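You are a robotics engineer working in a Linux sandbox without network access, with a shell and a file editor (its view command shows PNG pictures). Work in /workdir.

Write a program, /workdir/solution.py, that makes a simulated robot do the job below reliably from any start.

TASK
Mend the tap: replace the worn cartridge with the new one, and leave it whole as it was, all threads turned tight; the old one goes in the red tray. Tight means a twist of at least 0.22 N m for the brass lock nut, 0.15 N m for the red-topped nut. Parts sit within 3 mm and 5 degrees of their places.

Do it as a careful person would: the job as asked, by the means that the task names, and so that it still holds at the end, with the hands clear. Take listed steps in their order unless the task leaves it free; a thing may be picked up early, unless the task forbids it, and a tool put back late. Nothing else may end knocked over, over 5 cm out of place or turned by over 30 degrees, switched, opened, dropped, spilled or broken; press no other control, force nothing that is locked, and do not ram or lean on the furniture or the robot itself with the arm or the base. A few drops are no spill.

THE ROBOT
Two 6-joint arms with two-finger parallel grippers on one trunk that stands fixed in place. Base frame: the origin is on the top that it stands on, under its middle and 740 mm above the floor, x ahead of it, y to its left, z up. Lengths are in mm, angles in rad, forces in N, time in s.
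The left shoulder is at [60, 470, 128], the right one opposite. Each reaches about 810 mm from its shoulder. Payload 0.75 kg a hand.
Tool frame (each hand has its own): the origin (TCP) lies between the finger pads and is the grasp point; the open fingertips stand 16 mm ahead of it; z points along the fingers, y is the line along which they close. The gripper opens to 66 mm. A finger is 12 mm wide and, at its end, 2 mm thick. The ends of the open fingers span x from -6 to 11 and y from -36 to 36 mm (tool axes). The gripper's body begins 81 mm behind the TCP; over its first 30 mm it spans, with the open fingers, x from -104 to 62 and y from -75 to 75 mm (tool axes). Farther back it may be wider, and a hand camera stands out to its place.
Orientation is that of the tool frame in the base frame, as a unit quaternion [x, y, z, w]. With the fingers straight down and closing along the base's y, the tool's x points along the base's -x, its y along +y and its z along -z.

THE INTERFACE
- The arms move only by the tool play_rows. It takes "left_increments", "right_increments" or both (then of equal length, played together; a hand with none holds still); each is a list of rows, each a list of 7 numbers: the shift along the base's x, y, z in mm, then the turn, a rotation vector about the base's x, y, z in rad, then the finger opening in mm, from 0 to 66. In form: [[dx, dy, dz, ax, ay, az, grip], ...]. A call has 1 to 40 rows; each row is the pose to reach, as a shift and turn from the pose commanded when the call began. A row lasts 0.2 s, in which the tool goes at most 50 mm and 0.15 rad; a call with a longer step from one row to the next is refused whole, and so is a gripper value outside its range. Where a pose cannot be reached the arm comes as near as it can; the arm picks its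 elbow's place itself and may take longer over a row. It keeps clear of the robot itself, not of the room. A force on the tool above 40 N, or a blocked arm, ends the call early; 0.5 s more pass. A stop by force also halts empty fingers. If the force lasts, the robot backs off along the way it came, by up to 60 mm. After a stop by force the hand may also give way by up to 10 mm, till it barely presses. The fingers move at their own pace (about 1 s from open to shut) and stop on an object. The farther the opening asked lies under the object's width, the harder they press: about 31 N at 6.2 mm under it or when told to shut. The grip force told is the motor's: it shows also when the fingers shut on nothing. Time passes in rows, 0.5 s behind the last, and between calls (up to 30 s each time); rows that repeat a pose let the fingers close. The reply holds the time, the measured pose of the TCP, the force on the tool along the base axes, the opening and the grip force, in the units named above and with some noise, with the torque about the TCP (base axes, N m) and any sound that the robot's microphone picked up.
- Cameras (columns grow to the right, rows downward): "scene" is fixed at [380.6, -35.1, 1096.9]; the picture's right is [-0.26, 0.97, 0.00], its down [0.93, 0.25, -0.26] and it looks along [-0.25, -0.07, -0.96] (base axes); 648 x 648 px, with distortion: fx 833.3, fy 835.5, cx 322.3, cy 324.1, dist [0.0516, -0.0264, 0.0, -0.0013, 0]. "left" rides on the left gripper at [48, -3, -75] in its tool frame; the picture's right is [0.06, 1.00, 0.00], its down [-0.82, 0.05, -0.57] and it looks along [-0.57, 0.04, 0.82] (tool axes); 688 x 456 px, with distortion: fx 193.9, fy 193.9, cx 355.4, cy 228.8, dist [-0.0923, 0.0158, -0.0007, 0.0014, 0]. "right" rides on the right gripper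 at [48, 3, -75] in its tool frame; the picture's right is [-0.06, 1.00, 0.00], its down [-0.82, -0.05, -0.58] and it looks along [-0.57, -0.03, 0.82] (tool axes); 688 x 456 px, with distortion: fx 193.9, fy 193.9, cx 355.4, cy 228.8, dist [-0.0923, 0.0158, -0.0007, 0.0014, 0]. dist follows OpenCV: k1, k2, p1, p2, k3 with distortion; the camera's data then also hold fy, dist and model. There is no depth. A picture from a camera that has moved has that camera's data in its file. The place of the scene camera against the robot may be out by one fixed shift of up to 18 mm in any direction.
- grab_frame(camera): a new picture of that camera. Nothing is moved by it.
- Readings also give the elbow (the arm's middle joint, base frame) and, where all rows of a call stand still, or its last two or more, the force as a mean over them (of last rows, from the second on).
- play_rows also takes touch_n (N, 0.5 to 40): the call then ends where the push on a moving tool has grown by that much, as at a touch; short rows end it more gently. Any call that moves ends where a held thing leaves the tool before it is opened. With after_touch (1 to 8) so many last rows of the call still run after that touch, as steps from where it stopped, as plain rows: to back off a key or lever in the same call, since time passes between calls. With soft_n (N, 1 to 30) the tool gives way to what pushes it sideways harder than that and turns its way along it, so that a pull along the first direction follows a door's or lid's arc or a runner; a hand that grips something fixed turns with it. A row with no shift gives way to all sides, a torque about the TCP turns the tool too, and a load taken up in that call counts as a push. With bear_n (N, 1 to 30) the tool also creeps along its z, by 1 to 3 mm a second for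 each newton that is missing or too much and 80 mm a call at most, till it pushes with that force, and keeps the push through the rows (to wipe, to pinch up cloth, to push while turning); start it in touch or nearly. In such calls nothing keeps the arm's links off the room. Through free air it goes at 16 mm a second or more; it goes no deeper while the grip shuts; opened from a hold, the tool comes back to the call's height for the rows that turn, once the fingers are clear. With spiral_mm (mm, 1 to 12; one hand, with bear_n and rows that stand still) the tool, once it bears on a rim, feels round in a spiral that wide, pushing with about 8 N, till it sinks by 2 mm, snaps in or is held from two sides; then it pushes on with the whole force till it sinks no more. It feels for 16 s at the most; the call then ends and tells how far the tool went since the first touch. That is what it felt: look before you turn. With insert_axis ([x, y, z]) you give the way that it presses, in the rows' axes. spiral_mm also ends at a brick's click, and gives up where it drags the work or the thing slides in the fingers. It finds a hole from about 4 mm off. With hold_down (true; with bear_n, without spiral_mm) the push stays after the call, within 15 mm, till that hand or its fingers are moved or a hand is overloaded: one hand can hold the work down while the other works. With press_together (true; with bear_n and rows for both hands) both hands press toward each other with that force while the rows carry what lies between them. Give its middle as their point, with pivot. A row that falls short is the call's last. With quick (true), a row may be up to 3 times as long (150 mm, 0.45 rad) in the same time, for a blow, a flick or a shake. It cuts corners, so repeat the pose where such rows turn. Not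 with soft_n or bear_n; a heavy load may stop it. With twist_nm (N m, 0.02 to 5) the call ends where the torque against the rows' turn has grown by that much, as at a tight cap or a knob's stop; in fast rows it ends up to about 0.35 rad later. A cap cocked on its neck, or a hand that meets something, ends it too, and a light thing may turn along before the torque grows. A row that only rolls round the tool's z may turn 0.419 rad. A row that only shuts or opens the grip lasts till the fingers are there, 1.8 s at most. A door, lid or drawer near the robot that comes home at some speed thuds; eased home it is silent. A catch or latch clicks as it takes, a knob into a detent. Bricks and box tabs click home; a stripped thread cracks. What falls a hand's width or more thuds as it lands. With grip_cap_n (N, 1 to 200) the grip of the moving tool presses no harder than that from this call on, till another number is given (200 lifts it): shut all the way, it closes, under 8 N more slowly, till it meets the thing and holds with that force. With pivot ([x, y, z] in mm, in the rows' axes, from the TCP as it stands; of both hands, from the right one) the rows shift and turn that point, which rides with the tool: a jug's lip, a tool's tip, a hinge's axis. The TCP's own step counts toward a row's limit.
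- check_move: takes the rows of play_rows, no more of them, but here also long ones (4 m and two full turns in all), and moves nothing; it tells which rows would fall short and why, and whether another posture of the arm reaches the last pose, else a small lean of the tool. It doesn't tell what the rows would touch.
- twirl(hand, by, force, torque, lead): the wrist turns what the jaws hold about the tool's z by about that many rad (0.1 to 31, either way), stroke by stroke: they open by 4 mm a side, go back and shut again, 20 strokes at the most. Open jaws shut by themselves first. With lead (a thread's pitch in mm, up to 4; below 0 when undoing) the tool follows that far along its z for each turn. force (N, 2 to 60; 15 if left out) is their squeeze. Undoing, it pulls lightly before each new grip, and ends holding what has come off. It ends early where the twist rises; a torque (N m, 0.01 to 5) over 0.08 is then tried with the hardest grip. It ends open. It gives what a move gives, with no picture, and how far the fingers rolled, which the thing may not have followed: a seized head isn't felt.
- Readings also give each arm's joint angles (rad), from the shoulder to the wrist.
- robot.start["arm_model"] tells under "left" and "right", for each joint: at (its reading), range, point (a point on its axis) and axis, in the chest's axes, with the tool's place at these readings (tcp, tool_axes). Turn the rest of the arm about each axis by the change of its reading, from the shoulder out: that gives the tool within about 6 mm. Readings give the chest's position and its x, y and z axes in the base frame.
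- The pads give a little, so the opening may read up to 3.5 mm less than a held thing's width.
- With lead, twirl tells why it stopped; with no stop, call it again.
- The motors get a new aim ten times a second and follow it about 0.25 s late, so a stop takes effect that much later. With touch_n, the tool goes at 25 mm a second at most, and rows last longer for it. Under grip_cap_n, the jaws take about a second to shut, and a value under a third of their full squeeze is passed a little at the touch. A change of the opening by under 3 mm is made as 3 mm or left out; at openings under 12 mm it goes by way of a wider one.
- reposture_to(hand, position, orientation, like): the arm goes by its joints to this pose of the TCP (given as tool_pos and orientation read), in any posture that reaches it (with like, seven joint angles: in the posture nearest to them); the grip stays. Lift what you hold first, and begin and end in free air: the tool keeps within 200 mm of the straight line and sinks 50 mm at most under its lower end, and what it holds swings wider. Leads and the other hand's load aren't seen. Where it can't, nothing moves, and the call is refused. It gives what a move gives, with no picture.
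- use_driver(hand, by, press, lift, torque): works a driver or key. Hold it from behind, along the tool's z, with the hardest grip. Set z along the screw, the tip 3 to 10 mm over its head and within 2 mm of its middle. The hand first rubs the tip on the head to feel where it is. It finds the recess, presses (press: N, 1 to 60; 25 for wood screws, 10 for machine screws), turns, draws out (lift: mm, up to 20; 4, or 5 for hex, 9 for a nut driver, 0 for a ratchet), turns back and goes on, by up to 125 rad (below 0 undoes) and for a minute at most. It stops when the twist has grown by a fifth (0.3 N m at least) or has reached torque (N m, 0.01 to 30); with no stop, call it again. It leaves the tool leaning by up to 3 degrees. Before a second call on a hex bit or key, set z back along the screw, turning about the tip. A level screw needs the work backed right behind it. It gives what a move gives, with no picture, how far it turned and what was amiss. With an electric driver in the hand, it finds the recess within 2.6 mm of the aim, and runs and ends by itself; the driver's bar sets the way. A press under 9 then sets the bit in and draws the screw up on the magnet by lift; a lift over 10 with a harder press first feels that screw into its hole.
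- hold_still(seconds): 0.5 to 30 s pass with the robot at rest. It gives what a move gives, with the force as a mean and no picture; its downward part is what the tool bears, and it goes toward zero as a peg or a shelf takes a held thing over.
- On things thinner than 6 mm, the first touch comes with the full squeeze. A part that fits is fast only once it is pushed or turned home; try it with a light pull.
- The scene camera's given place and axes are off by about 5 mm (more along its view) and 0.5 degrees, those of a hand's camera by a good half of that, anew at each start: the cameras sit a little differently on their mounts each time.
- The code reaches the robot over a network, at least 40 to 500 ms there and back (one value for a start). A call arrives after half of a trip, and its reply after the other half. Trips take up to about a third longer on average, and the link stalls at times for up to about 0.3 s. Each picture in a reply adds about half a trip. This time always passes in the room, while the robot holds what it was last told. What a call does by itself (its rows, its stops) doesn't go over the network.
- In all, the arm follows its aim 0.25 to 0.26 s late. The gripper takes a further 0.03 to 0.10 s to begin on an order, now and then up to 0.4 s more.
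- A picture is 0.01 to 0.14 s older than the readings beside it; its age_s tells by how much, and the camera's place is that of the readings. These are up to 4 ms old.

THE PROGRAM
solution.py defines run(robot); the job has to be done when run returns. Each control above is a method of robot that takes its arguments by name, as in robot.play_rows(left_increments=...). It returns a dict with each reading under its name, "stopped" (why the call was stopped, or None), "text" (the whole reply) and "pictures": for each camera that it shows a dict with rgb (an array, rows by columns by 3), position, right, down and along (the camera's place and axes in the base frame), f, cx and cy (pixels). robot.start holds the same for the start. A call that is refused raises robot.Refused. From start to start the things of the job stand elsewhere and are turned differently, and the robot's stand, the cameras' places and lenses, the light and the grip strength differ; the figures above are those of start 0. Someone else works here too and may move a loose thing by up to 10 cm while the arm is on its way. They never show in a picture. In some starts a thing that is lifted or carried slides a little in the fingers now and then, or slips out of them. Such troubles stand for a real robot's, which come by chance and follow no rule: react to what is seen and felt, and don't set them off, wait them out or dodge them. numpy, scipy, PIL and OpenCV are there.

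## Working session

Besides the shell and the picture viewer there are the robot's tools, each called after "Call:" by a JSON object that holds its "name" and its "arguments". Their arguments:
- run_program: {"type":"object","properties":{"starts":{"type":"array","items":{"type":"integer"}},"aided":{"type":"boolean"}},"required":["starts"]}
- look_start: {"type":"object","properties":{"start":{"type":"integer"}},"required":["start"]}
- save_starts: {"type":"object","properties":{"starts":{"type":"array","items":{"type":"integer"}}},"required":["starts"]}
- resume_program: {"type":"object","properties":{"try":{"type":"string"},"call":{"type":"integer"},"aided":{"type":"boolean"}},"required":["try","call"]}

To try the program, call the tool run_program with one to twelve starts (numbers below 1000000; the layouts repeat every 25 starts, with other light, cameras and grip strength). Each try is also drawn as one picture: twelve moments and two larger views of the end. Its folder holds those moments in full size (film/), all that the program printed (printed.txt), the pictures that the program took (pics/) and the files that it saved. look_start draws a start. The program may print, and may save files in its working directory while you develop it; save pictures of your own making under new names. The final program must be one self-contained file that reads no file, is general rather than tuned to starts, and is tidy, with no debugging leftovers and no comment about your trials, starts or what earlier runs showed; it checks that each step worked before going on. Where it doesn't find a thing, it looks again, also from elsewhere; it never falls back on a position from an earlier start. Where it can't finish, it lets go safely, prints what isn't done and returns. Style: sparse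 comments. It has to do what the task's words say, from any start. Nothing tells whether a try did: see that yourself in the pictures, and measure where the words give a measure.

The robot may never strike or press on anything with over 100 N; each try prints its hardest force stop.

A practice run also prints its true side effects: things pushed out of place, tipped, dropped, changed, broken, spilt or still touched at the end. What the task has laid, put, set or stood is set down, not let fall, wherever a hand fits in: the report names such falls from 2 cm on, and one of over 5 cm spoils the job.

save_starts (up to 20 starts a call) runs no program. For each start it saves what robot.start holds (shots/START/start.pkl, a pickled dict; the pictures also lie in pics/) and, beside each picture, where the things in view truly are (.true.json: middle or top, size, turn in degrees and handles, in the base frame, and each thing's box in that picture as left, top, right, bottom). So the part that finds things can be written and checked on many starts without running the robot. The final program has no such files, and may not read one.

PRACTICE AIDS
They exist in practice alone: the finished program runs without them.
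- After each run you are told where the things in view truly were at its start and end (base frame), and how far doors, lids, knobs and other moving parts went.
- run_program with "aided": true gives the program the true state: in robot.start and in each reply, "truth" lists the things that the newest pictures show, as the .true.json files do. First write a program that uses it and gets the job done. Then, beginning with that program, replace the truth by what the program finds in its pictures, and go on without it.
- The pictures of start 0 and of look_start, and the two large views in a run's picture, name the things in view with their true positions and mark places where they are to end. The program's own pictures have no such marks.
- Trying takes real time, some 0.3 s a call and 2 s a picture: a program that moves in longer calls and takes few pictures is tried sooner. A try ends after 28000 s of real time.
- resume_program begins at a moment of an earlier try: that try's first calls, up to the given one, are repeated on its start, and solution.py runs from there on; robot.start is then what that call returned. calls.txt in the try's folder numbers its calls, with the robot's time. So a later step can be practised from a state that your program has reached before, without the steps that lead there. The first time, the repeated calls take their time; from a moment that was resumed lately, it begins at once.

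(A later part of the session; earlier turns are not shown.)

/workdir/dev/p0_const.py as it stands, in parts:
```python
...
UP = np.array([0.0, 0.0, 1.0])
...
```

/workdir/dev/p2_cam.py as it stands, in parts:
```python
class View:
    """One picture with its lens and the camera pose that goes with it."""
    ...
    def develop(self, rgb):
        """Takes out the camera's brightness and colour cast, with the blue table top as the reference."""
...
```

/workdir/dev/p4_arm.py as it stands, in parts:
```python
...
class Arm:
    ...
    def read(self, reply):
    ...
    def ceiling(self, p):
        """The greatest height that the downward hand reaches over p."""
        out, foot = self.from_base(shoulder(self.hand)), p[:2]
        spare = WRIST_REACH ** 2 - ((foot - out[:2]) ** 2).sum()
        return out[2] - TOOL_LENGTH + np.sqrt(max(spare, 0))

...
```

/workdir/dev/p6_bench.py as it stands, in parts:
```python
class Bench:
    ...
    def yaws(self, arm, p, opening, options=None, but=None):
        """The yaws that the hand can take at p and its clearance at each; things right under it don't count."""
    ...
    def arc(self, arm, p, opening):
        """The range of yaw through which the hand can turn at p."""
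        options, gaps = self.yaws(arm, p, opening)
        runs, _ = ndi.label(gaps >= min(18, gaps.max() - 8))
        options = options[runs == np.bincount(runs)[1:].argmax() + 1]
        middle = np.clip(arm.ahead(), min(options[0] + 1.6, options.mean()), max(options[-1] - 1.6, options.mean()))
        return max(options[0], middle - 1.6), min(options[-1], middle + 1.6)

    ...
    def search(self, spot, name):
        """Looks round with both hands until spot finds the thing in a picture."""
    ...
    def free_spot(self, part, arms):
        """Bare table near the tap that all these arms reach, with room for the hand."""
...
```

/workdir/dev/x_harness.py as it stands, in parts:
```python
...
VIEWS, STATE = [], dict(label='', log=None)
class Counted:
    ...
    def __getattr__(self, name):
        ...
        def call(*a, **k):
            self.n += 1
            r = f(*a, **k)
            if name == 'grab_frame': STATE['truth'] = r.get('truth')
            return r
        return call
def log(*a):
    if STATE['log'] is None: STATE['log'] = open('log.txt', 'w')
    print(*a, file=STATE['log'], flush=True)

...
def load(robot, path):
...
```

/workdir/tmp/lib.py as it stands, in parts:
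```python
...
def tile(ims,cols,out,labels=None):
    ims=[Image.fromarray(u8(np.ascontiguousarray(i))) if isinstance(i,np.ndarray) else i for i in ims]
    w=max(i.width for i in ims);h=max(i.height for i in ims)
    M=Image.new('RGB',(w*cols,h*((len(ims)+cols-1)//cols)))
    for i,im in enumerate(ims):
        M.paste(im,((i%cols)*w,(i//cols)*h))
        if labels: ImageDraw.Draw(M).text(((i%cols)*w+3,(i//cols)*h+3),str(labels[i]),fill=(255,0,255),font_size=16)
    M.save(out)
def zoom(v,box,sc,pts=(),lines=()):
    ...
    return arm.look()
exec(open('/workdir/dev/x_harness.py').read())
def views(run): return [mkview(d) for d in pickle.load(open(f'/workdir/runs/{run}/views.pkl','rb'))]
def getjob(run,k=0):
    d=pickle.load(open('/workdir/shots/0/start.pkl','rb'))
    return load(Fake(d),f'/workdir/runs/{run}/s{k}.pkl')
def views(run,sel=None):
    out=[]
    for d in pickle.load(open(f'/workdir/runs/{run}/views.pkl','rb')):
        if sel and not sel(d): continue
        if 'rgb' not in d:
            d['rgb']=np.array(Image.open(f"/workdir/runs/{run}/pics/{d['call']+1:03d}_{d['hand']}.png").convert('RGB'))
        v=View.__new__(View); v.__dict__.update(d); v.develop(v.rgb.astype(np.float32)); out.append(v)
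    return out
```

```bash
cd /workdir; python3 - <<'E'
s=open('dev/x_harness.py').read()
s=s.replace('''            self.n += 1
''','''            self.n += 1
            STATE.setdefault('t0', time.time())
            if self.n > 1100 or time.time() - STATE['t0'] > 1900: raise SystemError('budget')
''')
open('dev/x_harness.py','w').write(s)
E
for s in 2 5; do echo == $s; grep -v "^     fit" runs/029_start$s/log.txt | tail -22 | cut -c1-175; done; grep -h tight runs/029*/log.txt
```

```text
== 2
#587 t=856 r roll<screw_on<fit            p=[ -0.8  -0.8 171.7] tilt=[-0.3 -0.2] yaw=1.29 open=23.3 gf=33 F=[ 0.  -2.4  7.9] Mz=0.14 dev=[-1 17 10 -2  1  9]  
#588 t=858 r screw_on<fit<carry_out       p=[ -1.1  -0.6 171.6] tilt=[-0.3 -0.2] yaw=1.00 open=23.3 gf=33 F=[-0.5 -2.6  8.1] Mz=0.11 dev=[-1 16 11 -3  1 12]  
#589 t=858 r screw_on<fit<carry_out       p=[ -1.2  -0.4 171.7] tilt=[-0.3 -0.2] yaw=0.69 open=23.3 gf=33 F=[ 0.2 -4.5  5. ] Mz=0.14 dev=[-1 16 11 -4  2  8]  
#590 t=859 r screw_on<fit<carry_out       p=[ -1.4  -0.1 171.6] tilt=[-0.4 -0.2] yaw=0.40 open=23.3 gf=33 F=[ 0.6  8.6 12. ] Mz=0.14 dev=[-1 15 12 -5  2 13]  
#591 t=860 r screw_on<fit<carry_out       p=[ -2.    0.4 171.5] tilt=[-0.4 -0. ] yaw=0.10 open=23.2 gf=33 F=[0.6 3.4 8.3] Mz=0.22 dev=[-2 15 12 -5  4 11]  
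#592 t=861 r screw_on<fit<carry_out       p=[ -2.    0.7 171.1] tilt=[-0.3  0.1] yaw=-0.19 open=23.2 gf=33 F=[0.4 4.4 8.6] Mz=0.31 dev=[-3 15 10 -4  7 12]  
#593 t=862 r screw_on<fit<carry_out       p=[ -2.7   1.3 171. ] tilt=[-0.6  0.2] yaw=-0.39 open=23.4 gf=32 F=[ 0.7 -2.9  5. ] Mz=0.40 dev=[-2 15 11 -9  9 15]  
#594 t=863 r screw_on<fit<carry_out       p=[ -3.7   2.4 170.8] tilt=[-0.4  0.5] yaw=-0.50 open=23.2 gf=33 F=[1.1 7.1 7.8] Mz=0.27 dev=[-6 15 10 -6 15 13]  
#595 t=864 r screw_on<fit<carry_out       p=[ -5.    4.7 170.6] tilt=[-0.4  1. ] yaw=-0.73 open=22.4 gf=33 F=[-0.7  7.   4.3] Mz=0.07 dev=[-8 14 10 -8 25  6]  
#596 t=865 r slack<release<regrip         p=[ -5.1   4.8 170.6] tilt=[-0.4  1. ] yaw=-0.73 open=22.4 gf=33 F=[ 1.4  1.6 -0.4] Mz=-0.08 dev=[ 0 -3  0  0  0 -2]  
#597 t=866 r fingers<release<regrip       p=[ -4.9   6.  170.7] tilt=[-0.4  1.4] yaw=-0.73 open=37.4 gf=0 F=[1.2 8.4 2. ] Mz=0.00 dev=[ 0 -2 -1  0  6 -2]  
#598 t=869 r roll<regrip<screw_on         p=[ -4.9   3.4 170.8] tilt=[-0.4  0.7] yaw=1.78 open=37.4 gf=0 F=[-0.7 -6.9 -1.9] Mz=-0.13 dev=[ 0  2 -3  1 -3 -7]  
#599 t=870 r settle<regrip<screw_on       p=[  0.2   0.8 173.5] tilt=[-0.1  0. ] yaw=1.78 open=37.4 gf=0 F=[-0.4  1.5 -4.2] Mz=-0.05 dev=[ -5 -15  -5  -2   0  -5]  
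#600 t=871 r fingers<grip<regrip          p=[ -0.2   0.4 173.6] tilt=[-0.1 -0.1] yaw=1.79 open=23.3 gf=33 F=[-0.8  1.9 -1.9] Mz=-0.03 dev=[ -5 -14  -6  -3  -2  -2]  
#601 t=873 r bear<screw_on<fit            p=[ -0.1   0.3 173.7] tilt=[-0.1 -0.1] yaw=1.79 open=23.3 gf=33 F=[0.9 3.5 8.8] Mz=0.05 dev=[ 0 16 12  0  0  0]  
#602 t=874 r screw_on<fit<carry_out       p=[ -0.6  -2.3 173.7] tilt=[-0.3 -0.7] yaw=1.50 open=23.4 gf=32 F=[ 0.2  2.6 13. ] Mz=0.20 dev=[  0  18  10  -1 -10  12]  
#603 t=874 r screw_on<fit<carry_out       p=[ -1.8  -3.8 173.4] tilt=[-0.4 -1.1] yaw=1.22 open=23.2 gf=33 F=[-0.6 -1.8 12.7] Mz=0.25 dev=[ -1  19   7  -2 -15  15]  
#604 t=876 r screw_on<fit<carry_out       p=[ -3.4  -4.3 172.8] tilt=[-0.7 -1.2] yaw=1.00 open=22.1 gf=33 F=[-1.6 -1.9 12.9] Mz=0.13 dev=[ -2  19   5  -7 -17  12]  
#605 t=877 r screw_on<fit<carry_out       p=[ -6.8  -5.2 172.7] tilt=[-0.7 -1.6] yaw=0.72 open=21.1 gf=33 F=[-1.3 -1.2 13.6] Mz=0.29 dev=[-10  18   5  -6 -23  18]  
#606 t=878 r screw_on<fit<carry_out       p=[ -9.2  -5.1 172.5] tilt=[-0.9 -1.6] yaw=0.57 open=19.2 gf=33 F=[-2.9 -3.6 13.5] Mz=0.07 dev=[-13  19   3 -11 -22   7]  
#607 t=879 r screw_on<fit<carry_out       p=[-17.8  -6.1 170.1] tilt=[-1.5 -2.1] yaw=0.28 open=0.0 gf=24 F=[0.2 6.8 4.5] Mz=-0.02 dev=[-2  3  9  1  1 -1] stopped in row 2 (rig
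#608 t=880 r slack<release<recover        p=[-17.9  -6.  170.1] tilt=[-1.5 -2.1] yaw=0.28 open=0.0 gf=24 F=[0.9 5.3 0.6] Mz=0.02 dev=[ 0 -3  0  0  0  0]  
== 5
#539 t=841 r screw_on<fit<carry_out       p=[  0.3   0.  174.9] tilt=[0.1 0.2] yaw=1.00 open=23.8 gf=32 F=[ 0.8  5.2 10.9] Mz=0.18 dev=[ 0 15 10  0  3 13]  
#540 t=842 r screw_on<fit<carry_out       p=[  0.2   0.1 174.9] tilt=[0.1 0.1] yaw=0.70 open=23.8 gf=32 F=[1.1 2.7 7.7] Mz=0.17 dev=[-1 14 11  0  2  8]  
#541 t=843 r screw_on<fit<carry_out       p=[  0.1   0.2 174.8] tilt=[0.1 0.1] yaw=0.40 open=23.8 gf=32 F=[ 1.   2.7 11.5] Mz=0.14 dev=[-1 14 11  0  3  8]  
#542 t=844 r screw_on<fit<carry_out       p=[  0.    0.4 174.7] tilt=[0.1 0.1] yaw=0.10 open=23.8 gf=32 F=[ 1.2  2.9 10.8] Mz=0.18 dev=[-1 14 11  0  3 11]  
#543 t=845 r screw_on<fit<carry_out       p=[  0.1   0.9 174.3] tilt=[0.1 0.2] yaw=-0.20 open=23.8 gf=32 F=[1.8 2.  9.3] Mz=0.22 dev=[-1 13 11  0  5 14]  
#544 t=846 r screw_on<fit<carry_out       p=[  0.1   1.1 173.8] tilt=[0.1 0.2] yaw=-0.46 open=23.2 gf=32 F=[ 1.9  4.5 10. ] Mz=0.32 dev=[-2 11 12  0  5 12]  
#545 t=847 r screw_on<fit<carry_out       p=[ -0.4   1.  173.7] tilt=[0.3 0.2] yaw=-0.69 open=23.2 gf=32 F=[2.1 5.9 8. ] Mz=0.49 dev=[-5 13  9  3  8 17]  
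#546 t=848 r screw_on<fit<carry_out       p=[ -0.7   1.4 173.6] tilt=[0.3 0.2] yaw=-0.75 open=23.6 gf=32 F=[-0.4 -2.2  3.2] Mz=0.45 dev=[-5 12 10  3  8 17]  
#547 t=849 r screw_on<fit<carry_out       p=[ -1.    2.  173.7] tilt=[0.2 0.4] yaw=-0.83 open=23.6 gf=32 F=[1.7 7.  9.1] Mz=0.47 dev=[-5 11 11  0  9 15]  
#548 t=850 r screw_on<fit<carry_out       p=[ -1.6   3.2 173.6] tilt=[0.1 0.7] yaw=-0.93 open=23.2 gf=33 F=[0.7 2.7 3.1] Mz=0.29 dev=[-6 11 10 -1 16 12]  
#549 t=851 r slack<release<regrip         p=[ -1.7   3.2 173.6] tilt=[0.1 0.7] yaw=-0.93 open=23.2 gf=32 F=[-0.6  2.2  1. ] Mz=0.07 dev=[ 0 -2 -1  0  0 -2]  
#550 t=852 r fingers<release<regrip       p=[ -1.3   4.1 173.7] tilt=[0.4 1. ] yaw=-0.93 open=37.3 gf=0 F=[0.8 2.9 0.7] Mz=-0.04 dev=[-1 -2 -1  4  5 -4]  
#551 t=855 r roll<regrip<screw_on         p=[ -2.5   3.7 173.6] tilt=[-0.1  0.9] yaw=1.70 open=37.3 gf=0 F=[-1.2 -1.9 -0.4] Mz=-0.07 dev=[-3  0 -2 -2  2 -1]  
#552 t=856 r settle<regrip<screw_on       p=[  0.1  -0.4 173.8] tilt=[-0.1  0. ] yaw=1.70 open=37.3 gf=0 F=[0.8 9.2 1.6] Mz=-0.17 dev=[ -4 -10   7  -2   1  -4]  
#553 t=857 r fingers<grip<regrip          p=[  0.5  -0.6 173.9] tilt=[ 0.2 -0. ] yaw=1.70 open=23.8 gf=32 F=[0.8 9.8 0.4] Mz=-0.06 dev=[ -6 -10   7   3   0  -6]  
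#554 t=859 r bear<screw_on<fit            p=[  0.5  -0.6 173.9] tilt=[ 0.2 -0. ] yaw=1.70 open=23.8 gf=32 F=[1.5 6.1 8. ] Mz=0.00 dev=[ 0 14 13  0  0  0]  
#555 t=860 r screw_on<fit<carry_out       p=[  0.3  -1.7 173.3] tilt=[ 0.2 -0.3] yaw=1.45 open=23.2 gf=32 F=[1.8 3.7 8.3] Mz=0.34 dev=[-1 14 10  1 -3 10]  
#556 t=861 r screw_on<fit<carry_out       p=[ -1.3  -3.1 172.4] tilt=[ 0.2 -0.7] yaw=1.17 open=23.0 gf=32 F=[0.7 2.6 9.9] Mz=0.22 dev=[-5 14  7  2 -7 -1]  
#557 t=862 r screw_on<fit<carry_out       p=[ -3.9  -4.6 171.8] tilt=[-0.2 -1.2] yaw=0.88 open=22.1 gf=32 F=[-0.8 -1.3 10. ] Mz=0.26 dev=[ -8  13   6  -3 -15   7]  
#558 t=863 r screw_on<fit<carry_out       p=[ -8.   -5.  171.7] tilt=[-0.7 -1.3] yaw=0.59 open=19.8 gf=32 F=[-3.3 -3.1  8.4] Mz=0.29 dev=[-14  14   4 -12 -17   7]  
#559 t=864 r screw_on<fit<carry_out       p=[-18.1  -4.2 170.2] tilt=[-1.6 -1.3] yaw=0.30 open=0.0 gf=23 F=[-1.7 -2.7 -1.1] Mz=-0.12 dev=[-7  2 -3  0  1 -6] stopped in row 2 (
#560 t=865 r slack<release<recover        p=[-19.   -3.6 170.1] tilt=[-1.4 -1.2] yaw=0.30 open=0.0 gf=24 F=[1.3 0.8 0.3] Mz=0.17 dev=[-4 -2 -2  3  3 -3]  
   tight lock nut turned 19.18 idle 0.19 [0.27 0.37 0.35 0.42 0.43]
   tight red-topped nut turned 19.56 idle 0.20 [0.17 0.28 0.24 0.28]
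   tight lock nut turned 19.37 idle 0.18 [0.24 0.29 0.36 0.4  0.36 0.41]
   tight lock nut turned 19.28 idle 0.22 [0.3  0.36 0.44 0.51]
   tight red-topped nut turned 19.43 idle 0.22 [0.18 0.2  0.26 0.29]
   tight lock nut turned 19.32 idle 0.19 [0.23 0.27 0.44 0.39]
   tight lock nut turned 19.31 idle 0.17 [0.36 0.28 0.45 0.48]
   tight red-topped nut turned 19.27 idle 0.15 [0.18 0.27 0.25]
   tight lock nut turned 19.33 idle 0.17 [0.22 0.18 0.4  0.43]
   tight red-topped nut turned 20.55 idle 0.19 [0.15 0.2  0.12 0.24 0.21 0.26 0.18]
```

```bash
cd /workdir; for s in 13 19; do echo == $s; grep -v "^     fit" runs/029_start$s/log.txt | tail -16 | cut -c1-230; done
```

```text
== 13
#140 t=229 l move<travel<take_off         p=[  1.6  -1.5 207.7] tilt=[ 0.2 -0. ] yaw=0.00 open=66.1 gf=0 F=[-1.7  9.6 -4.1] Mz=0.07 dev=[-4  4 -4  1  0 -5]  
#141 t=231 l move<travel<take_off         p=[  0.   -0.2 190.9] tilt=[0.2 0.2] yaw=-0.00 open=66.1 gf=0 F=[  2.  -10.5   2.4] Mz=-0.06 dev=[  5 -13   7   3  -2   0]  
#142 t=233 l move<take_off<fetch          p=[ -1.   -0.1 133.5] tilt=[0.1 0.2] yaw=0.00 open=66.1 gf=0 F=[ 1.  -0.9  3.3] Mz=-0.10 dev=[ 4  7  7 -1 -2  4]  
#143 LOOK strip dome cover take_off<fetch<strip [('new cartr', [211.0, 0.0, 44.0], 96.0, 0), ('cross han', [52.0, 186.0, 14.0], 45.0, 0), ('brass loc', [115.0, 50.0, 95.0], 90.0, 0), ('gold dome', [115.0, 50.0, 99.0], 90.0, 0), ('
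#144 t=234 l move<take_off<fetch          p=[ -0.1   0.8 132.9] tilt=[0.1 0.4] yaw=-0.00 open=66.1 gf=0 F=[-0.1 -6.5 -0.5] Mz=0.09 dev=[ -6 -12   6   2  -3  -5]  
#145 t=235 l lower<take_off<fetch         p=[  0.3   1.3 120. ] tilt=[ 0.1 -0. ] yaw=0.00 open=66.1 gf=0 F=[ 0.2 -1.2  3.5] Mz=-0.11 dev=[-5  9  1  3  3  6]  
#146 t=237 l lower<take_off<fetch         p=[  0.3   1.3 108.3] tilt=[ 0.1 -0. ] yaw=0.00 open=66.1 gf=0 F=[-0.7 -0.3  4. ] Mz=-0.04 dev=[-5 11  1  3  2  6]  
#147 t=238 l fingers<grip<take_off        p=[ -0.1   1.4 108.1] tilt=[-0.2 -0.2] yaw=0.00 open=56.0 gf=33 F=[-0.8  0.7  4. ] Mz=-0.02 dev=[-3 12 -2 -3  4  8]  
#148 t=240 l comes_loose<take_off<fetch   p=[ -0.1   1.4 115.5] tilt=[-0.2 -0.3] yaw=0.01 open=56.0 gf=33 F=[-0.7 -0.4 -5.3] Mz=-0.01 dev=[ -3 -11 -12  -1   6   5]  ['heard: pop']
#149 t=243 l move<take_off<fetch          p=[ -0.2   0.9 206. ] tilt=[-0.  -0.3] yaw=0.00 open=56.0 gf=33 F=[ 0.7  0.7 -5.1] Mz=-0.10 dev=[  6  -6 -16  -2   7   8]  
#150 t=248 l move<travel<look_from        p=[136.6 104.8 205.1] tilt=[ 0.2 -0.1] yaw=1.40 open=56.0 gf=33 F=[ 4.3 -8.4  1.2] Mz=-0.13 dev=[ -3 -12   3   1   3   6]  
#151 t=249 l move<travel<look_from        p=[136.9 105.  174.7] tilt=[ 0.2 -0.1] yaw=1.41 open=56.0 gf=33 F=[ 1.3 -0.4  2.8] Mz=-0.09 dev=[6 7 5 2 1 4]  
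#152 LOOK strip dome cover look_from<set_aside<strip [('new cartr', [211.0, 0.0, 44.0], 96.0, 0), ('cross han', [52.0, 186.0, 14.0], 45.0, 0), ('brass loc', [115.0, 50.0, 95.0], 90.0, 0), ('gold dome', [251.0, 155.0, 165.0], 170.0
#153 t=251 l move<travel<set_down         p=[129.9  69.7 174. ] tilt=[-0.   0.1] yaw=1.40 open=56.0 gf=33 F=[-3.3  8.3 -3.5] Mz=-0.08 dev=[ 5  5 -9  1  2  5]  
#154 t=254 l move<travel<set_down         p=[130.5  65.2  52.5] tilt=[ 0.4 -1.3] yaw=1.41 open=49.0 gf=33 F=[-1.5  1.2 19. ] Mz=-0.12 dev=[-6 38 25 -3 -8  1]  
#155 t=254 l slack<release<recover        p=[130.6  63.9  52.9] tilt=[ 0.3 -1.7] yaw=1.41 open=48.4 gf=31 F=[-1.1 -0.1 -1.6] Mz=0.02 dev=[ 1 -2  0 -6  4  4]  
== 19
#229 t=455 l fingers<release<set_down     p=[140.8  66.4  25.8] tilt=[ 0.1 -0.3] yaw=-1.49 open=62.6 gf=0 F=[0.3 0.9 0.7] Mz=-0.08 dev=[-1 -2 -1  2  3 -2]  
#230 t=458 l move<set_down<set_aside      p=[140.6  65.3 121.1] tilt=[-0.2  0.3] yaw=-1.50 open=62.6 gf=0 F=[-0.1  0.3 -5.5] Mz=0.10 dev=[  2 -15  -7  -1  -1  -4]  
#231 LOOK strip lock nut set_aside<strip<carry_out [('new cartr', [163.0, -29.0, 44.0], -68.0, 0), ('cross han', [13.0, 205.0, 14.0], -45.0, 0), ('brass loc', [255.0, 166.0, 15.0], -154.0, 0), ('gold dome', [244.0, 18.0, 20.0], 17
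==== 4 scrap worn cartridge
#232 t=460 l move<travel<take_off         p=[138.9  65.6 205.2] tilt=[0. 0.] yaw=-1.50 open=62.6 gf=0 F=[ 0.8  0.8 -5. ] Mz=-0.10 dev=[  2 -10 -14  -1   5   5]  
#233 t=466 l move<travel<take_off         p=[ -1.1  -0.  208.1] tilt=[ 0.1 -0.3] yaw=0.01 open=46.5 gf=0 F=[-0.1  8.8 -4.1] Mz=-0.07 dev=[  4   8 -10   0   3   2]  
#234 t=467 l move<travel<take_off         p=[ -0.5  -0.7 191.8] tilt=[-0.2 -0.2] yaw=0.01 open=46.5 gf=0 F=[-0.9 -1.7  3.9] Mz=0.10 dev=[-6  7  7 -1  0 -6]  
#235 t=469 l move<take_off<fetch          p=[ -0.2   1.1 139.1] tilt=[-0.1 -0.3] yaw=0.01 open=46.5 gf=0 F=[-0.9 -1.7  3.8] Mz=0.07 dev=[-6  9  3  0  2 -5]  
#236 LOOK scrap worn cartridge take_off<fetch<scrap [('new cartr', [163.0, -29.0, 44.0], -68.0, 0), ('cross han', [13.0, 205.0, 14.0], -45.0, 0), ('brass loc', [255.0, 166.0, 15.0], -154.0, 0), ('gold dome', [244.0, 18.0, 20.0], 1
#237 t=471 l move<take_off<fetch          p=[  0.2  -0.1 139.2] tilt=[-0.  -0.1] yaw=0.00 open=46.5 gf=0 F=[-1.1  8.8 -2.4] Mz=0.12 dev=[ 3  7 -9 -1  2 -4]  
#238 t=473 l lower<take_off<fetch         p=[ -0.8  -1.7 127.7] tilt=[0.1 0.3] yaw=0.00 open=46.5 gf=0 F=[ 1.2 -1.1  3.2] Mz=-0.06 dev=[  2   2  15   1 -10   3]  
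#239 t=475 l lower<take_off<fetch         p=[ -0.9  -1.4 115.9] tilt=[0.1 0.3] yaw=0.00 open=46.5 gf=0 F=[-1.  -1.9  5. ] Mz=0.07 dev=[-10   2  17   4 -11 -11]  
#240 t=477 l fingers<grip<take_off        p=[ -0.8   0.9 114.2] tilt=[-0.   0.7] yaw=0.00 open=30.6 gf=33 F=[-0.6 -1.6  6.6] Mz=0.05 dev=[ -8   2  11   2 -13  -9]  
#241 t=479 l comes_loose<take_off<fetch   p=[ -0.8   0.6 122.1] tilt=[-0.  1.] yaw=0.00 open=30.6 gf=33 F=[-0.6  0.6 -6. ] Mz=0.09 dev=[ -6 -15  -5   1  -3  -6]  
#242 t=481 l move<take_off<fetch          p=[ -0.8  -0.9 142.2] tilt=[0.1 0.2] yaw=0.00 open=20.7 gf=33 F=[-0.5  0.6 -5.6] Mz=-0.02 dev=[ -2 -12 -10  -1   1   1] stopped in row 5 (left hand): the held thing left the tool; the comm
#243 t=482 l slack<release<recover        p=[ -0.6  -0.8 141.5] tilt=[-0.   0.3] yaw=0.00 open=20.7 gf=33 F=[ 1.1 -0.5  5.3] Mz=-0.04 dev=[ 1 -4 -1 -2  0  0]  
```

```bash
cd /workdir; cat > tmp/b2.py <<'E'
exec(open('/workdir/tmp/lib.py').read())
for run in ('029_start1','029_start18','029_start2','029_start5'):
  for k,part in ((0,'red'),(3,'lock')):
    j=getjob(run,k); a=j.main; p=getattr(j,part); z=(p.seat+p.hang)*UP
    o,g=j.yaws(a,z,p.opening)
    print(run,part,a.hand,a.cal[:3],np.round(j.arc(a,z,p.opening),1),'from %.1f'%o[0],g[::2].round().astype(int))
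E
python3 tmp/b2.py; python3 - <<'E'
import re,glob,numpy as np
X=[]
for f in glob.glob('/workdir/runs/029*/log.txt')+glob.glob('/workdir/runs/028*/log.txt'):
    for l in open(f):
        if re.match(r'#\d+ t=\d+ [rl] screw_on<',l):
            s=1 if ' r screw_on' in l else -1
            mz=float(re.search(r'Mz=(\S+)',l)[1]); dev=int(re.search(r'dev=\[(.*?)\]',l)[1].split()[-1])*s
            X.append((mz,dev,s))
X=np.array(X)
for s in (1,-1):
    x=X[X[:,2]==s]
    for lo,hi in ((-1,.22),(.22,.3),(.3,.4),(.4,.5),(.5,1)):
        y=x[(x[:,0]>lo)&(x[:,0]<=hi)]; print(s,lo,len(y),y[:,:2].mean(0).round(3),y[:,:2].std(0).round(3))
E
```

```text
029_start1 red right [101.38   1.89   2.15] [-1.   1.1] from -1.3 [16 18 28 35 37 30 29 29 30 35 37 31 19 15 18 18 15 20]
029_start1 lock right [101.38   1.89   2.15] [-0.7 -0.3] from -1.3 [ 2  5 11 17 25 17 16 16 16 23 19 13  6  2  5  5  2  7]
029_start18 red left [ 5.98 98.62 -2.82] [0.5 1. ] from -2.1 [-20 -20 -14  -6  11  16   7   2   3   4   4   2   7  20  28  20  18]
029_start18 lock left [ 5.98 98.62 -2.82] [0.7 1.2] from -2.1 [-20 -20 -20 -20  -2  15   7   0   0   0   2   0   0   6  14  20  15]
029_start2 red right [110.36   2.39  -1.2 ] [-1.4  1.8] from -1.4 [26 24 30 35 43 42 38 39 38 40 43 37 32 25 26 28 25 25]
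029_start2 lock right [110.36   2.39  -1.2 ] [-0.7  0.8] from -1.4 [13 11 16 17 27 27 24 25 24 27 27 20 17 12 12 14 12 12]
029_start5 red right [ 120.77 -101.77   -1.64] [-1.5  1.7] from -1.5 [74 81 78 78 78 78 78 81 74 64 59 60 62 59 59 66 73 52 44]
029_start5 lock right [ 120.77 -101.77   -1.64] [-1.5  1.7] from -1.5 [27 27 27 27 27 27 27 27 27 27 27 27 27 27 27 27 27 27 27]
1 -1 66 [ 0.146 19.97 ] [ 0.057 47.538]
1 0.22 24 [ 0.265 13.208] [0.022 3.379]
1 0.3 18 [ 0.35 16.  ] [0.026 3.902]
1 0.4 18 [ 0.452 18.944] [0.028 2.838]
1 0.5 22 [ 0.593 23.409] [0.052 5.024]
-1 -1 18 [ 0.159 12.722] [0.033 2.959]
-1 0.22 5 [ 0.254 14.8  ] [0.022 2.315]
-1 0.3 3 [ 0.36  21.667] [0.014 0.471]
-1 0.4 5 [ 0.466 23.6  ] [0.031 2.498]
-1 0.5 6 [ 0.607 30.5  ] [0.054 3.905]
```

View /workdir/runs/029_start18/film.png

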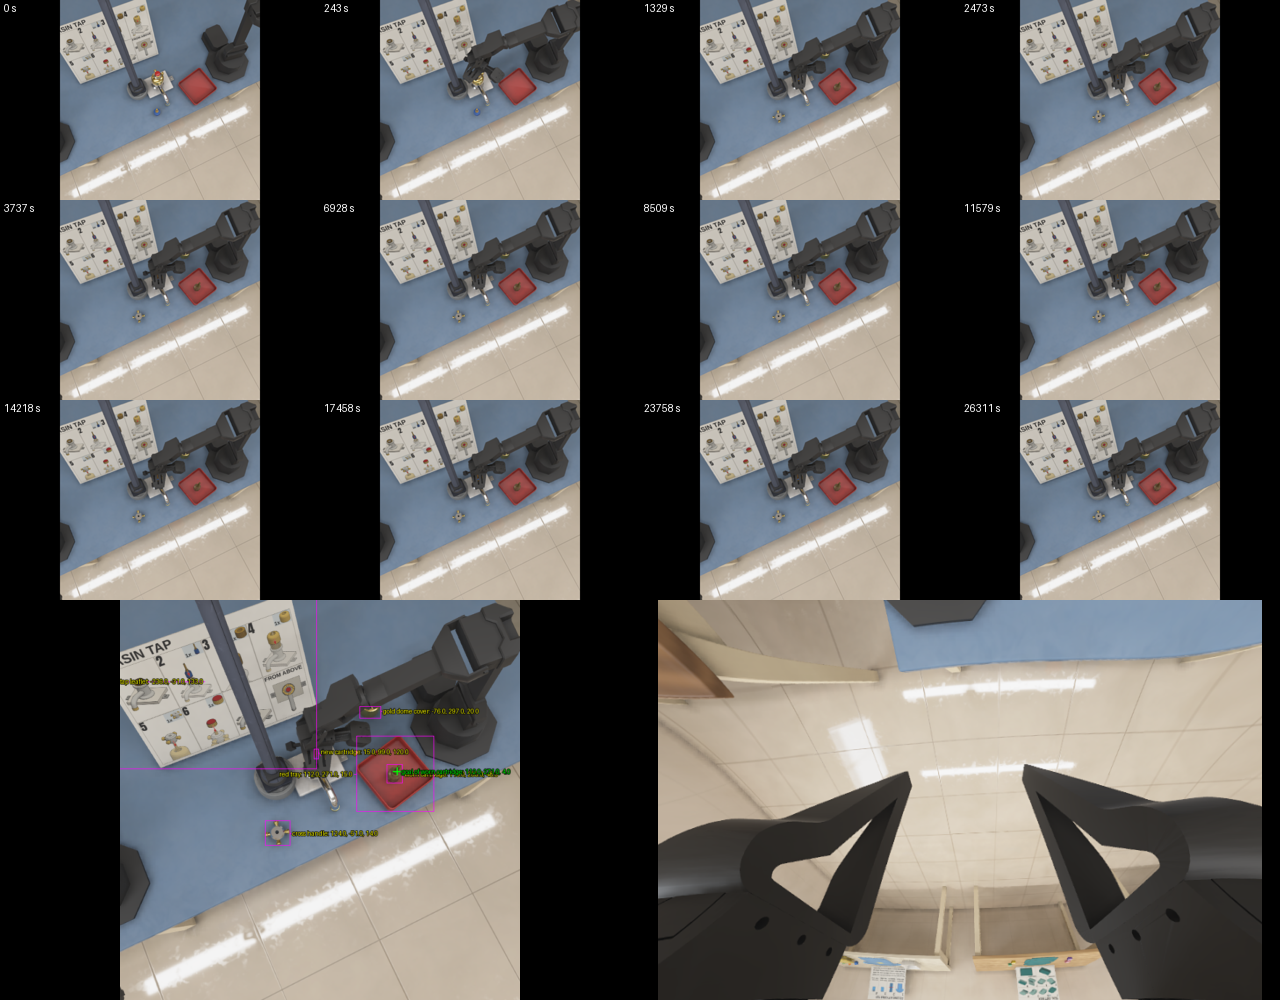

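```bash
cd /workdir; cat > tmp/b3.py <<'E'
exec(open('/workdir/tmp/lib.py').read())
for run in ('029_start21','029_start24','029_start5','029_start7'):
    j=getjob(run,4); r,l=j.arms
    print(run,[a.ceiling(j.tray) for a in j.arms],[a.ceiling(np.zeros(3)) for a in j.arms], [(p.name[:4],None if p.at is None else p.at[:2].round()) for p in j.parts], j.tray)
    j.worn.at=None; r.holds=j.worn
    try: print(j.free_spot(j.worn,[r,l]))
    except Exception as e: print(traceback.format_exc()[-700:])
E
python3 tmp/b3.py; grep -v "^     fit" runs/029_start21/log.txt | tail -3 | cut -c1-200; grep -v "^     fit" runs/029_start18/log.txt | awk '/==== 2/,/==== 3/' | cut -c1-170 | head -14
```

```text
029_start21 [np.float64(9.963634999790955), np.float64(391.91785250876904)] [np.float64(388.4112081691733), np.float64(85.55950362864846)] [('red-', array([-129.,  -19.])), ('cros', array([ -99., -109.])), ('dome', None), ('lock', array([133.,  81.])), ('worn', array([0., 0.])), ('new ', array([116., -45.]))] [ 25. 210.   4.]
Traceback (most recent call last):
  File "/workdir/tmp/b3.py", line 6, in <module>
    try: print(j.free_spot(j.worn,[r,l]))
               ~~~~~~~~~~~^^^^^^^^^^^^^^
  File "<string>", line 188, in free_spot
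  File "<string>", line 190, in <genexpr>
  File "<string>", line 38, in best_yaw
  File "<string>", line 34, in yaws
Trouble: a place is out of reach of the right arm

029_start24 [np.float64(-68.97307156655802), np.float64(429.3598978401451)] [np.float64(388.74903798852097), np.float64(79.98252235466356)] [('red-', array([-129.,  -18.])), ('cros', array([111., 102.])), ('dome', array([-110.,  -99.])), ('lock', array([ 101., -108.])), ('worn', array([0., 0.])), ('new ', array([164., -39.]))] [ 15. 261.   4.]
Traceback (most recent call last):
  File "/workdir/tmp/b3.py", line 6, in <module>
    try: print(j.free_spot(j.worn,[r,l]))
               ~~~~~~~~~~~^^^^^^^^^^^^^^
  File "<string>", line 188, in free_spot
  File "<string>", line 190, in <genexpr>
  File "<string>", line 38, in best_yaw
  File "<string>", line 34, in yaws
Trouble: a place is out of reach of the right arm

029_start5 [np.float64(-70.05808641601297), np.float64(409.9221937112678)] [np.float64(389.48361106213963), np.float64(43.32187607806256)] [('red-', array([-129.,  -20.])), ('cros', array([-112.,  -99.])), ('dome', None), ('lock', array([  10., -160.])), ('worn', array([0., 0.])), ('new ', array([  75., -104.]))] [ 60. 259.   4.]
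[  0. 140.   0.]
029_start7 [np.float64(-71.63447861731228), np.float64(405.0531211200275)] [np.float64(386.97772148523245), np.float64(75.03228566817944)] [('red-', array([ 100., -109.])), ('cros', array([120.,  91.])), ('dome', array([ -38., -151.])), ('lock', array([-141., -129.])), ('worn', array([0., 0.])), ('new ', array([-96., -54.]))] [ 68.33 243.33   4.  ]
[-10. 140.   0.]
#234 t=426 r fingers<grip<take_off        p=[  1.7   0.1 115.3] tilt=[-0.1 -0.2] yaw=-0.01 open=30.7 gf=33 F=[-0.2  2.7  7. ] Mz=-0.06 dev=[-1  4 12 -1 -7 -3]  
#235 t=428 r comes_loose<take_off<fetch   p=[  1.7  -0.  123.5] tilt=[-0.1 -0.5] yaw=-0.01 open=30.7 gf=33 F=[-0.8 -0.6 -6.2] Mz=-0.10 dev=[ -1 -15  -4   0  -6  -5]  
#236 t=430 r move<take_off<fetch          p=[  0.4  -1.1 143.7] tilt=[-0.1 -0.2] yaw=-0.02 open=30.7 gf=33 F=[ 1.2 -1.1 -6.2] Mz=0.12 dev=[  8 -10  -8  -3  -5   1]  
==== 2 strip dome cover
#251 t=398 l move<travel<take_off         p=[ 109.9 -151.6  202.4] tilt=[ 0.1 -0. ] yaw=-1.09 open=49.3 gf=0 F=[-1.4 18.6 -6.4] Mz=-0.03 dev=[ 4  8  0  0 -4  3]  
#252 t=401 l move<travel<take_off         p=[144.  -75.6 236.7] tilt=[0.  0.1] yaw=-0.54 open=65.9 gf=0 F=[  1.9 -12.3   3.7] Mz=-0.11 dev=[ -6 -14   7   1  -1   6]  
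#253 t=404 l move<travel<take_off         p=[ -0.3   0.1 237.5] tilt=[ 0.1 -0.1] yaw=0.02 open=65.9 gf=0 F=[-0.7 -9.9  3.5] Mz=-0.08 dev=[  4 -11   7   2  -2   3]  
#254 t=406 l move<travel<take_off         p=[ -0.2  -0.1 192.2] tilt=[ 0.  -0.1] yaw=0.01 open=65.9 gf=0 F=[-1.3 -1.   3.7] Mz=0.08 dev=[-6  7  7  1 -1 -5]  
#255 t=408 l move<take_off<fetch          p=[  0.3   0.  133. ] tilt=[ 0. -0.] yaw=0.01 open=65.9 gf=0 F=[-0.8 -1.2  3.5] Mz=0.07 dev=[-4  6  7  1 -2 -4]  
#256 LOOK strip dome cover take_off<fetch<strip [('new cartr', [142.0, 37.0, 44.0], 137.0, 0), ('cross han', [124.0, -51.0, 14.0], -17.0, 0), ('brass loc', [15.0, 100.0, 
#257 t=412 l move<take_off<fetch          p=[ -0.    1.6 132.8] tilt=[-0.1  0.1] yaw=0.91 open=65.9 gf=0 F=[-0.8 -4.5 -1.2] Mz=-0.08 dev=[-2 -9  3 -1 -1  5]  
#258 t=414 l lower<take_off<fetch         p=[  0.2   0.9 119.9] tilt=[-0.2  0. ] yaw=0.92 open=65.9 gf=0 F=[-0.7 -0.8  3.4] Mz=-0.07 dev=[-1  6  6 -5  1  6]  
#259 t=415 l lower<take_off<fetch         p=[  0.2   0.3 108.8] tilt=[-0.2  0. ] yaw=0.92 open=65.9 gf=0 F=[-0.6 -1.6  3.3] Mz=-0.06 dev=[ 7  6 10 -4 -4  4]  
#260 t=416 l fingers<grip<take_off        p=[ -0.1   0.7 107.6] tilt=[-0.1  0.1] yaw=0.92 open=55.0 gf=33 F=[ 0.4 -2.2  4.6] Mz=-0.05 dev=[ 5  5  8 -2 -1  2]  
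#261 t=418 l comes_loose<take_off<fetch   p=[ -0.4   0.7 114.5] tilt=[0.  0.4] yaw=0.92 open=55.0 gf=33 F=[ 0.1  0.2 -5.9] Mz=0.01 dev=[  4 -16  -7   0  -2  -1]  ['heard:
#262 t=422 l move<take_off<fetch          p=[  0.8   1.  205.3] tilt=[ 0. -0.] yaw=0.91 open=55.0 gf=33 F=[-1.   0.4 -5.5] Mz=0.01 dev=[ -5 -11 -11   1   2   3]  
#263 t=428 l move<travel<look_from        p=[-62.4 179.8 205.7] tilt=[-0.2 -0.3] yaw=-0.68 open=55.0 gf=33 F=[-2.2 -5.   2.9] Mz=0.09 dev=[ 2 -3  3  0  1 -9]  
```

```bash
cd /workdir; cat > tmp/b4.py <<'E'
import re,glob,ast,numpy as np
H={'cross han':14,'brass loc':14.5,'gold dome':20.5,'worn cart':44,'new cartr':44}
for f in sorted(glob.glob('/workdir/runs/029*/log.txt')):
    out=[];z=None;fits=[]
    lines=open(f).read().split('\n')[:3000]
    for i,l in enumerate(lines):
        m=re.search(r'p=\[(.*?)\].*open=(\S+) gf=(\S+)',l)
        if m: z=float(m[1].split()[2]);op=float(m[2]);gf=float(m[3])
        if ' LOOK ' in l and gf>20 and '[(' in l:
            T=ast.literal_eval(l[l.index('[('):])
            key={'cross':'cross han','dome':'gold dome','lock':'brass loc','worn':'worn cart','new':'new cartr'}.get(l.split()[3])
            fits=[]
            for l2 in lines[i+1:i+12]:
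                if 'see_in_hand' in l2:
                    fits.append((float(l2.split()[-1]),float(re.search(r'to \[(.*?)\]',l2)[1].split()[2])))
                else: break
            for n,c,y,t in T:
                if n==key: out.append('%s %.0f/%.0f t%d s%.2f'%(n[:4],z-(c[2]-H[n]),-max(fits)[1] if fits else 0,t,max(fits)[0] if fits else 0))
            if key is None and fits: out.append('red -/%.0f s%.2f'%(-max(fits)[1],max(fits)[0]))
    print(f.split('/')[3][4:],' | '.join(out))
E
python3 tmp/b4.py
```

```text
start0 red -/18 s0.67 | cros 28/28 t1 s0.73 | gold 31/30 t0 s0.87 | gold 30/30 t0 s0.90 | bras 24/24 t0 s0.78 | worn 36/35 t1 s0.62 | new  39/39 t0 s0.65 | bras 28/28 t1 s0.88 | gold 27/27 t0 s0.83 | cros 25/26 t0 s0.70 | red -/18 s0.74 | red -/18 s0.73
start1 red -/18 s0.77 | cros 28/28 t0 s0.68 | gold 30/30 t1 s0.92 | bras 23/24 t0 s0.78 | worn 39/40 t0 s0.67 | new  38/38 t0 s0.65 | bras 24/24 t0 s0.77
start13 red -/20 s0.86 | cros 30/30 t2 s0.61 | gold 30/29 t0 s0.80
start18 red -/18 s0.73 | cros 28/28 t0 s0.72 | gold 29/28 t0 s0.82 | bras 24/26 t3 s0.66 | worn 38/38 t0 s0.62 | new  38/38 t0 s0.65 | bras 24/24 t0 s0.65
start19 red -/18 s0.85 | cros 27/27 t0 s0.68 | gold 29/28 t1 s0.76 | bras 26/25 t1 s0.65
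start2 red -/18 s0.73 | cros 27/27 t0 s0.73 | gold 27/26 t0 s0.85 | bras 23/24 t1 s0.75 | worn 39/38 t0 s0.65 | new  37/37 t0 s0.71 | bras 24/24 t0 s0.78 | gold 29/28 t0 s0.90 | cros 27/27 t0 s0.76 | red -/20 s0.82
start21 red -/18 s0.73 | cros 27/26 t0 s0.64 | gold 28/28 t0 s0.88 | bras 24/24 t0 s0.77 | bras 24/24 t0 s0.78
start22 red -/18 s0.63 | cros 27/27 t0 s0.69 | gold 28/27 t1 s0.86 | bras 23/23 t0 s0.83 | worn 39/38 t0 s0.69 | new  38/38 t0 s0.69 | bras 28/27 t0 s0.73 | gold 28/27 t0 s0.76 | cros 30/30 t0 s0.72 | red -/18 s0.79
start24 red -/18 s0.74 | cros 26/27 t0 s0.73 | gold 30/28 t0 s0.86 | bras 23/24 t0 s0.77
start5 red -/16 s0.73 | cros 28/29 t2 s0.62 | gold 29/28 t1 s0.77 | bras 25/25 t1 s0.75 | bras 24/25 t1 s0.72 | worn 38/37 t0 s0.64 | worn 41/40 t0 s0.67 | new  36/35 t0 s0.63 | bras 25/24 t0 s0.74 | gold 29/28 t0 s0.91 | cros 27/27 t1 s0.67 | red -/22 s0.74
start6 red -/19 s0.77 | cros 27/27 t1 s0.66 | gold 30/29 t1 s0.82 | bras 24/24 t0 s0.86 | worn 40/40 t0 s0.69 | new  39/40 t0 s0.65 | bras 25/25 t0 s0.86 | gold 30/29 t0 s0.86 | cros 24/24 t1 s0.70 | red -/19 s0.77
start7 red -/18 s0.86 | cros 27/27 t0 s0.69 | gold 30/30 t0 s0.91 | bras 26/26 t0 s0.80 | worn 38/39 t0 s0.75 | worn 38/39 t1 s0.67 | new  39/39 t0 s0.73 | bras 25/25 t0 s0.78 | gold 28/28 t0 s0.89 | cros 28/29 t1 s0.67 | red -/19 s0.77
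```

```bash
cd /workdir; python3 - <<'E'
s=open('tmp/lib.py').read()
a=s.rindex('def views(run,sel=None)')
s=s[:a]+'''def views(run,sel=None):
    out=[]
    D=pickle.load(open(f'/workdir/runs/{run}/views.pkl','rb'))
    F=[f for f in sorted(glob.glob(f'/workdir/runs/{run}/pics/*.png'),key=lambda f:int(os.path.basename(f).split('_')[0])) if 'scene' not in f and not os.path.basename(f).startswith('000')]
    F=F[len(F)-len(D):] if len(F)>=len(D) else F
    for d,f in zip(D,F):
        if sel and not sel(d): continue
        d['rgb']=np.array(Image.open(f).convert('RGB')); d['file']=f
        v=View.__new__(View); v.__dict__.update(d); v.develop(v.rgb.astype(np.float32)); out.append(v)
    return out
'''
open('tmp/lib.py','w').write(s)
E
for s in 0 5 21; do grep -B3 -A6 "LOOK.*set_aside<strip<carry_out" runs/029_start$s/log.txt | grep -A4 -E "LOOK strip (cross|dome)" | cut -c1-150; done
cat > tmp/b5.py <<'E'
exec(open('/workdir/tmp/lib.py').read())
ims=[]
for run,name in (('029_start0','cross'),('029_start5','dome'),('029_start21','dome'),('029_start7','dome')):
    v=views(run,lambda d:name in d['label'] and d['label'].endswith('set_aside<strip<carry_out'))[0]
    print(v.file,v.call)
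    ims.append(zoom(v,(200,60,520,330),2))
tile(ims,2,'tmp/a.png')
E
python3 tmp/b5.py
```

```text
#125 LOOK strip cross handle set_aside<strip<carry_out [('new cartr', [116.0, -299.0, 44.0], 72.0, 0), ('cross han', [212.0, -159.0, 14.0], 135.0, 0),
#126 t=213 r slack<release<recover        p=[  99.4 -106.8  120.5] tilt=[ 0.2 -0. ] yaw=-0.00 open=49.3 gf=0 F=[ 1.1  0.8 -1. ] Mz=0.02 dev=[ 0 -3  0 
#127 t=214 r fingers<release<recover      p=[  98.6 -107.4  120.4] tilt=[-0.  -0.3] yaw=-0.00 open=66.1 gf=0 F=[-1.3 -2.7 -1.9] Mz=-0.06 dev=[ 0 -3  0
#128 t=216 r move<recover<carry_out       p=[  98.  -107.9  190.6] tilt=[ 0.1 -0.2] yaw=-0.00 open=66.1 gf=0 F=[ 0.6 -1.  -5.5] Mz=0.01 dev=[  1 -10 -
#129 LOOK strip cross handle recover<carry_out<drive [('new cartr', [116.0, -299.0, 44.0], 72.0, 0), ('cross han', [212.0, -159.0, 14.0], 135.0, 0), (
==== 2 strip dome cover
#130 t=218 r move<travel<take_off         p=[  98.1 -109.4  209. ] tilt=[-0.1  0.1] yaw=0.00 open=66.1 gf=0 F=[-0.4  1.  -4.3] Mz=0.08 dev=[-3 -9 -8 -
--
#153 t=250 r slack<release<set_down       p=[ -60.2 -140.6   27.2] tilt=[-0.4 -0.3] yaw=0.20 open=56.0 gf=31 F=[-1.1 -3.5  1. ] Mz=-0.07 dev=[ 1 -4  1
--
#156 LOOK strip dome cover set_aside<strip<carry_out [('new cartr', [116.0, -299.0, 44.0], 72.0, 0), ('cross han', [212.0, -159.0, 14.0], 135.0, 0), (
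     fit see<set_aside<strip from [ -60.5 -138.3   -2.8] to [ -60.4 -141.    -2.7] [ 0. -0.  0.] 0.73
     fit see<set_aside<strip from [ -47.  -160.8   -2.8] to [ -48.6 -159.9   -2.8] [ 0. -0. -0.] 0.11
     fit see<set_aside<strip from [ -73.  -160.8   -2.8] to [ -73.  -160.2   -2.8] [0. 0. 0.] 0.10
==== 3 strip lock nut
#127 LOOK strip cross handle set_aside<strip<carry_out [('new cartr', [188.0, -200.0, 44.0], 58.0, 0), ('cross han', [3.0, -199.0, 14.0], 140.0, 0), (
     fit see<set_aside<strip from [-111.8  -99.3   -0.1] to [-111.6  -99.2   -0.1] [  0.   -0.  -39.9] 0.81
==== 2 strip dome cover
#128 t=215 r move<travel<take_off         p=[-111.2  -99.7  206.3] tilt=[0.  0.4] yaw=0.10 open=49.1 gf=0 F=[-0.2  0.5 -4.3] Mz=-0.11 dev=[  1  -5 -14
#129 t=218 r move<travel<take_off         p=[  1.3   0.3 207.6] tilt=[-0.2 -0.2] yaw=-0.00 open=66.1 gf=0 F=[-2.3 -8.5 -4. ] Mz=-0.12 dev=[-3  4 -5  0
--
#154 LOOK strip dome cover set_aside<strip<carry_out [('new cartr', [188.0, -200.0, 44.0], 58.0, 0), ('cross han', [3.0, -199.0, 14.0], 140.0, 0), ('g
     fit see<set_aside<strip from [112.2 105.5   1.1] to [111.1 103.7   1.1] [ 0. -0.  0.] 0.32
     fit see<set_aside<strip from [108.1  84.1   1.1] to [109.3  86.    1.1] [-0.  0. -0.] 0.14
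     fit see<set_aside<strip from [125.   81.3   1.1] to [122.3  80.7   1.1] [-0. -0.  0.] 0.13
#155 t=254 r slack<release<recover        p=[108.9 100.1 119.9] tilt=[-0.1  0.3] yaw=1.10 open=65.9 gf=0 F=[ 0.3  1.3 -0.5] Mz=0.00 dev=[ 0 -4  2  0  
#126 LOOK strip cross handle set_aside<strip<carry_out [('new cartr', [231.0, -145.0, 44.0], -99.0, 0), ('cross han', [16.0, -209.0, 14.0], 134.0, 0),
     fit see<set_aside<strip from [ -98.  -109.     0.9] to [ -99.2 -109.3    0.8] [  0.   -0.  -45.2] 0.76
==== 2 strip dome cover
#127 t=234 r move<travel<take_off         p=[ -98.6 -109.8  208.5] tilt=[-0.3  0.4] yaw=0.00 open=49.3 gf=0 F=[-1.6 -1.  -5.1] Mz=-0.12 dev=[-4 -8 -8 
#128 t=236 r move<travel<take_off         p=[  0.9   1.6 207.7] tilt=[0.3 0. ] yaw=-0.01 open=66.0 gf=0 F=[-2.4 -9.2 -4.8] Mz=-0.11 dev=[-6  4 -6  2  
--
#151 LOOK strip dome cover set_aside<strip<carry_out [('new cartr', [231.0, -145.0, 44.0], -99.0, 0), ('cross han', [16.0, -209.0, 14.0], 134.0, 0), (
     fit see<set_aside<strip from [  65.8 -133.4   -0.4] to [  63.3 -136.1   -0.4] [0. 0. 0.] 0.30
     fit see<set_aside<strip from [  50.8 -155.1   -0.4] to [  50.5 -154.5   -0.4] [ 0. -0. -0.] 0.16
     fit see<set_aside<strip from [  41.7 -128.1   -0.4] to [  41.  -128.5   -0.4] [-0. -0. -0.] 0.05
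#152 t=275 r slack<release<recover        p=[  59.9 -140.4  121.9] tilt=[0.1 0.2] yaw=1.00 open=65.7 gf=0 F=[1.7 3.4 0.9] Mz=0.02 dev=[-1 -1 -1  1  3 
/workdir/runs/029_start0/pics/152_right.png 125
/workdir/runs/029_start5/pics/185_right.png 154
/workdir/runs/029_start21/pics/182_right.png 151
/workdir/runs/029_start7/pics/185_right.png 153
```

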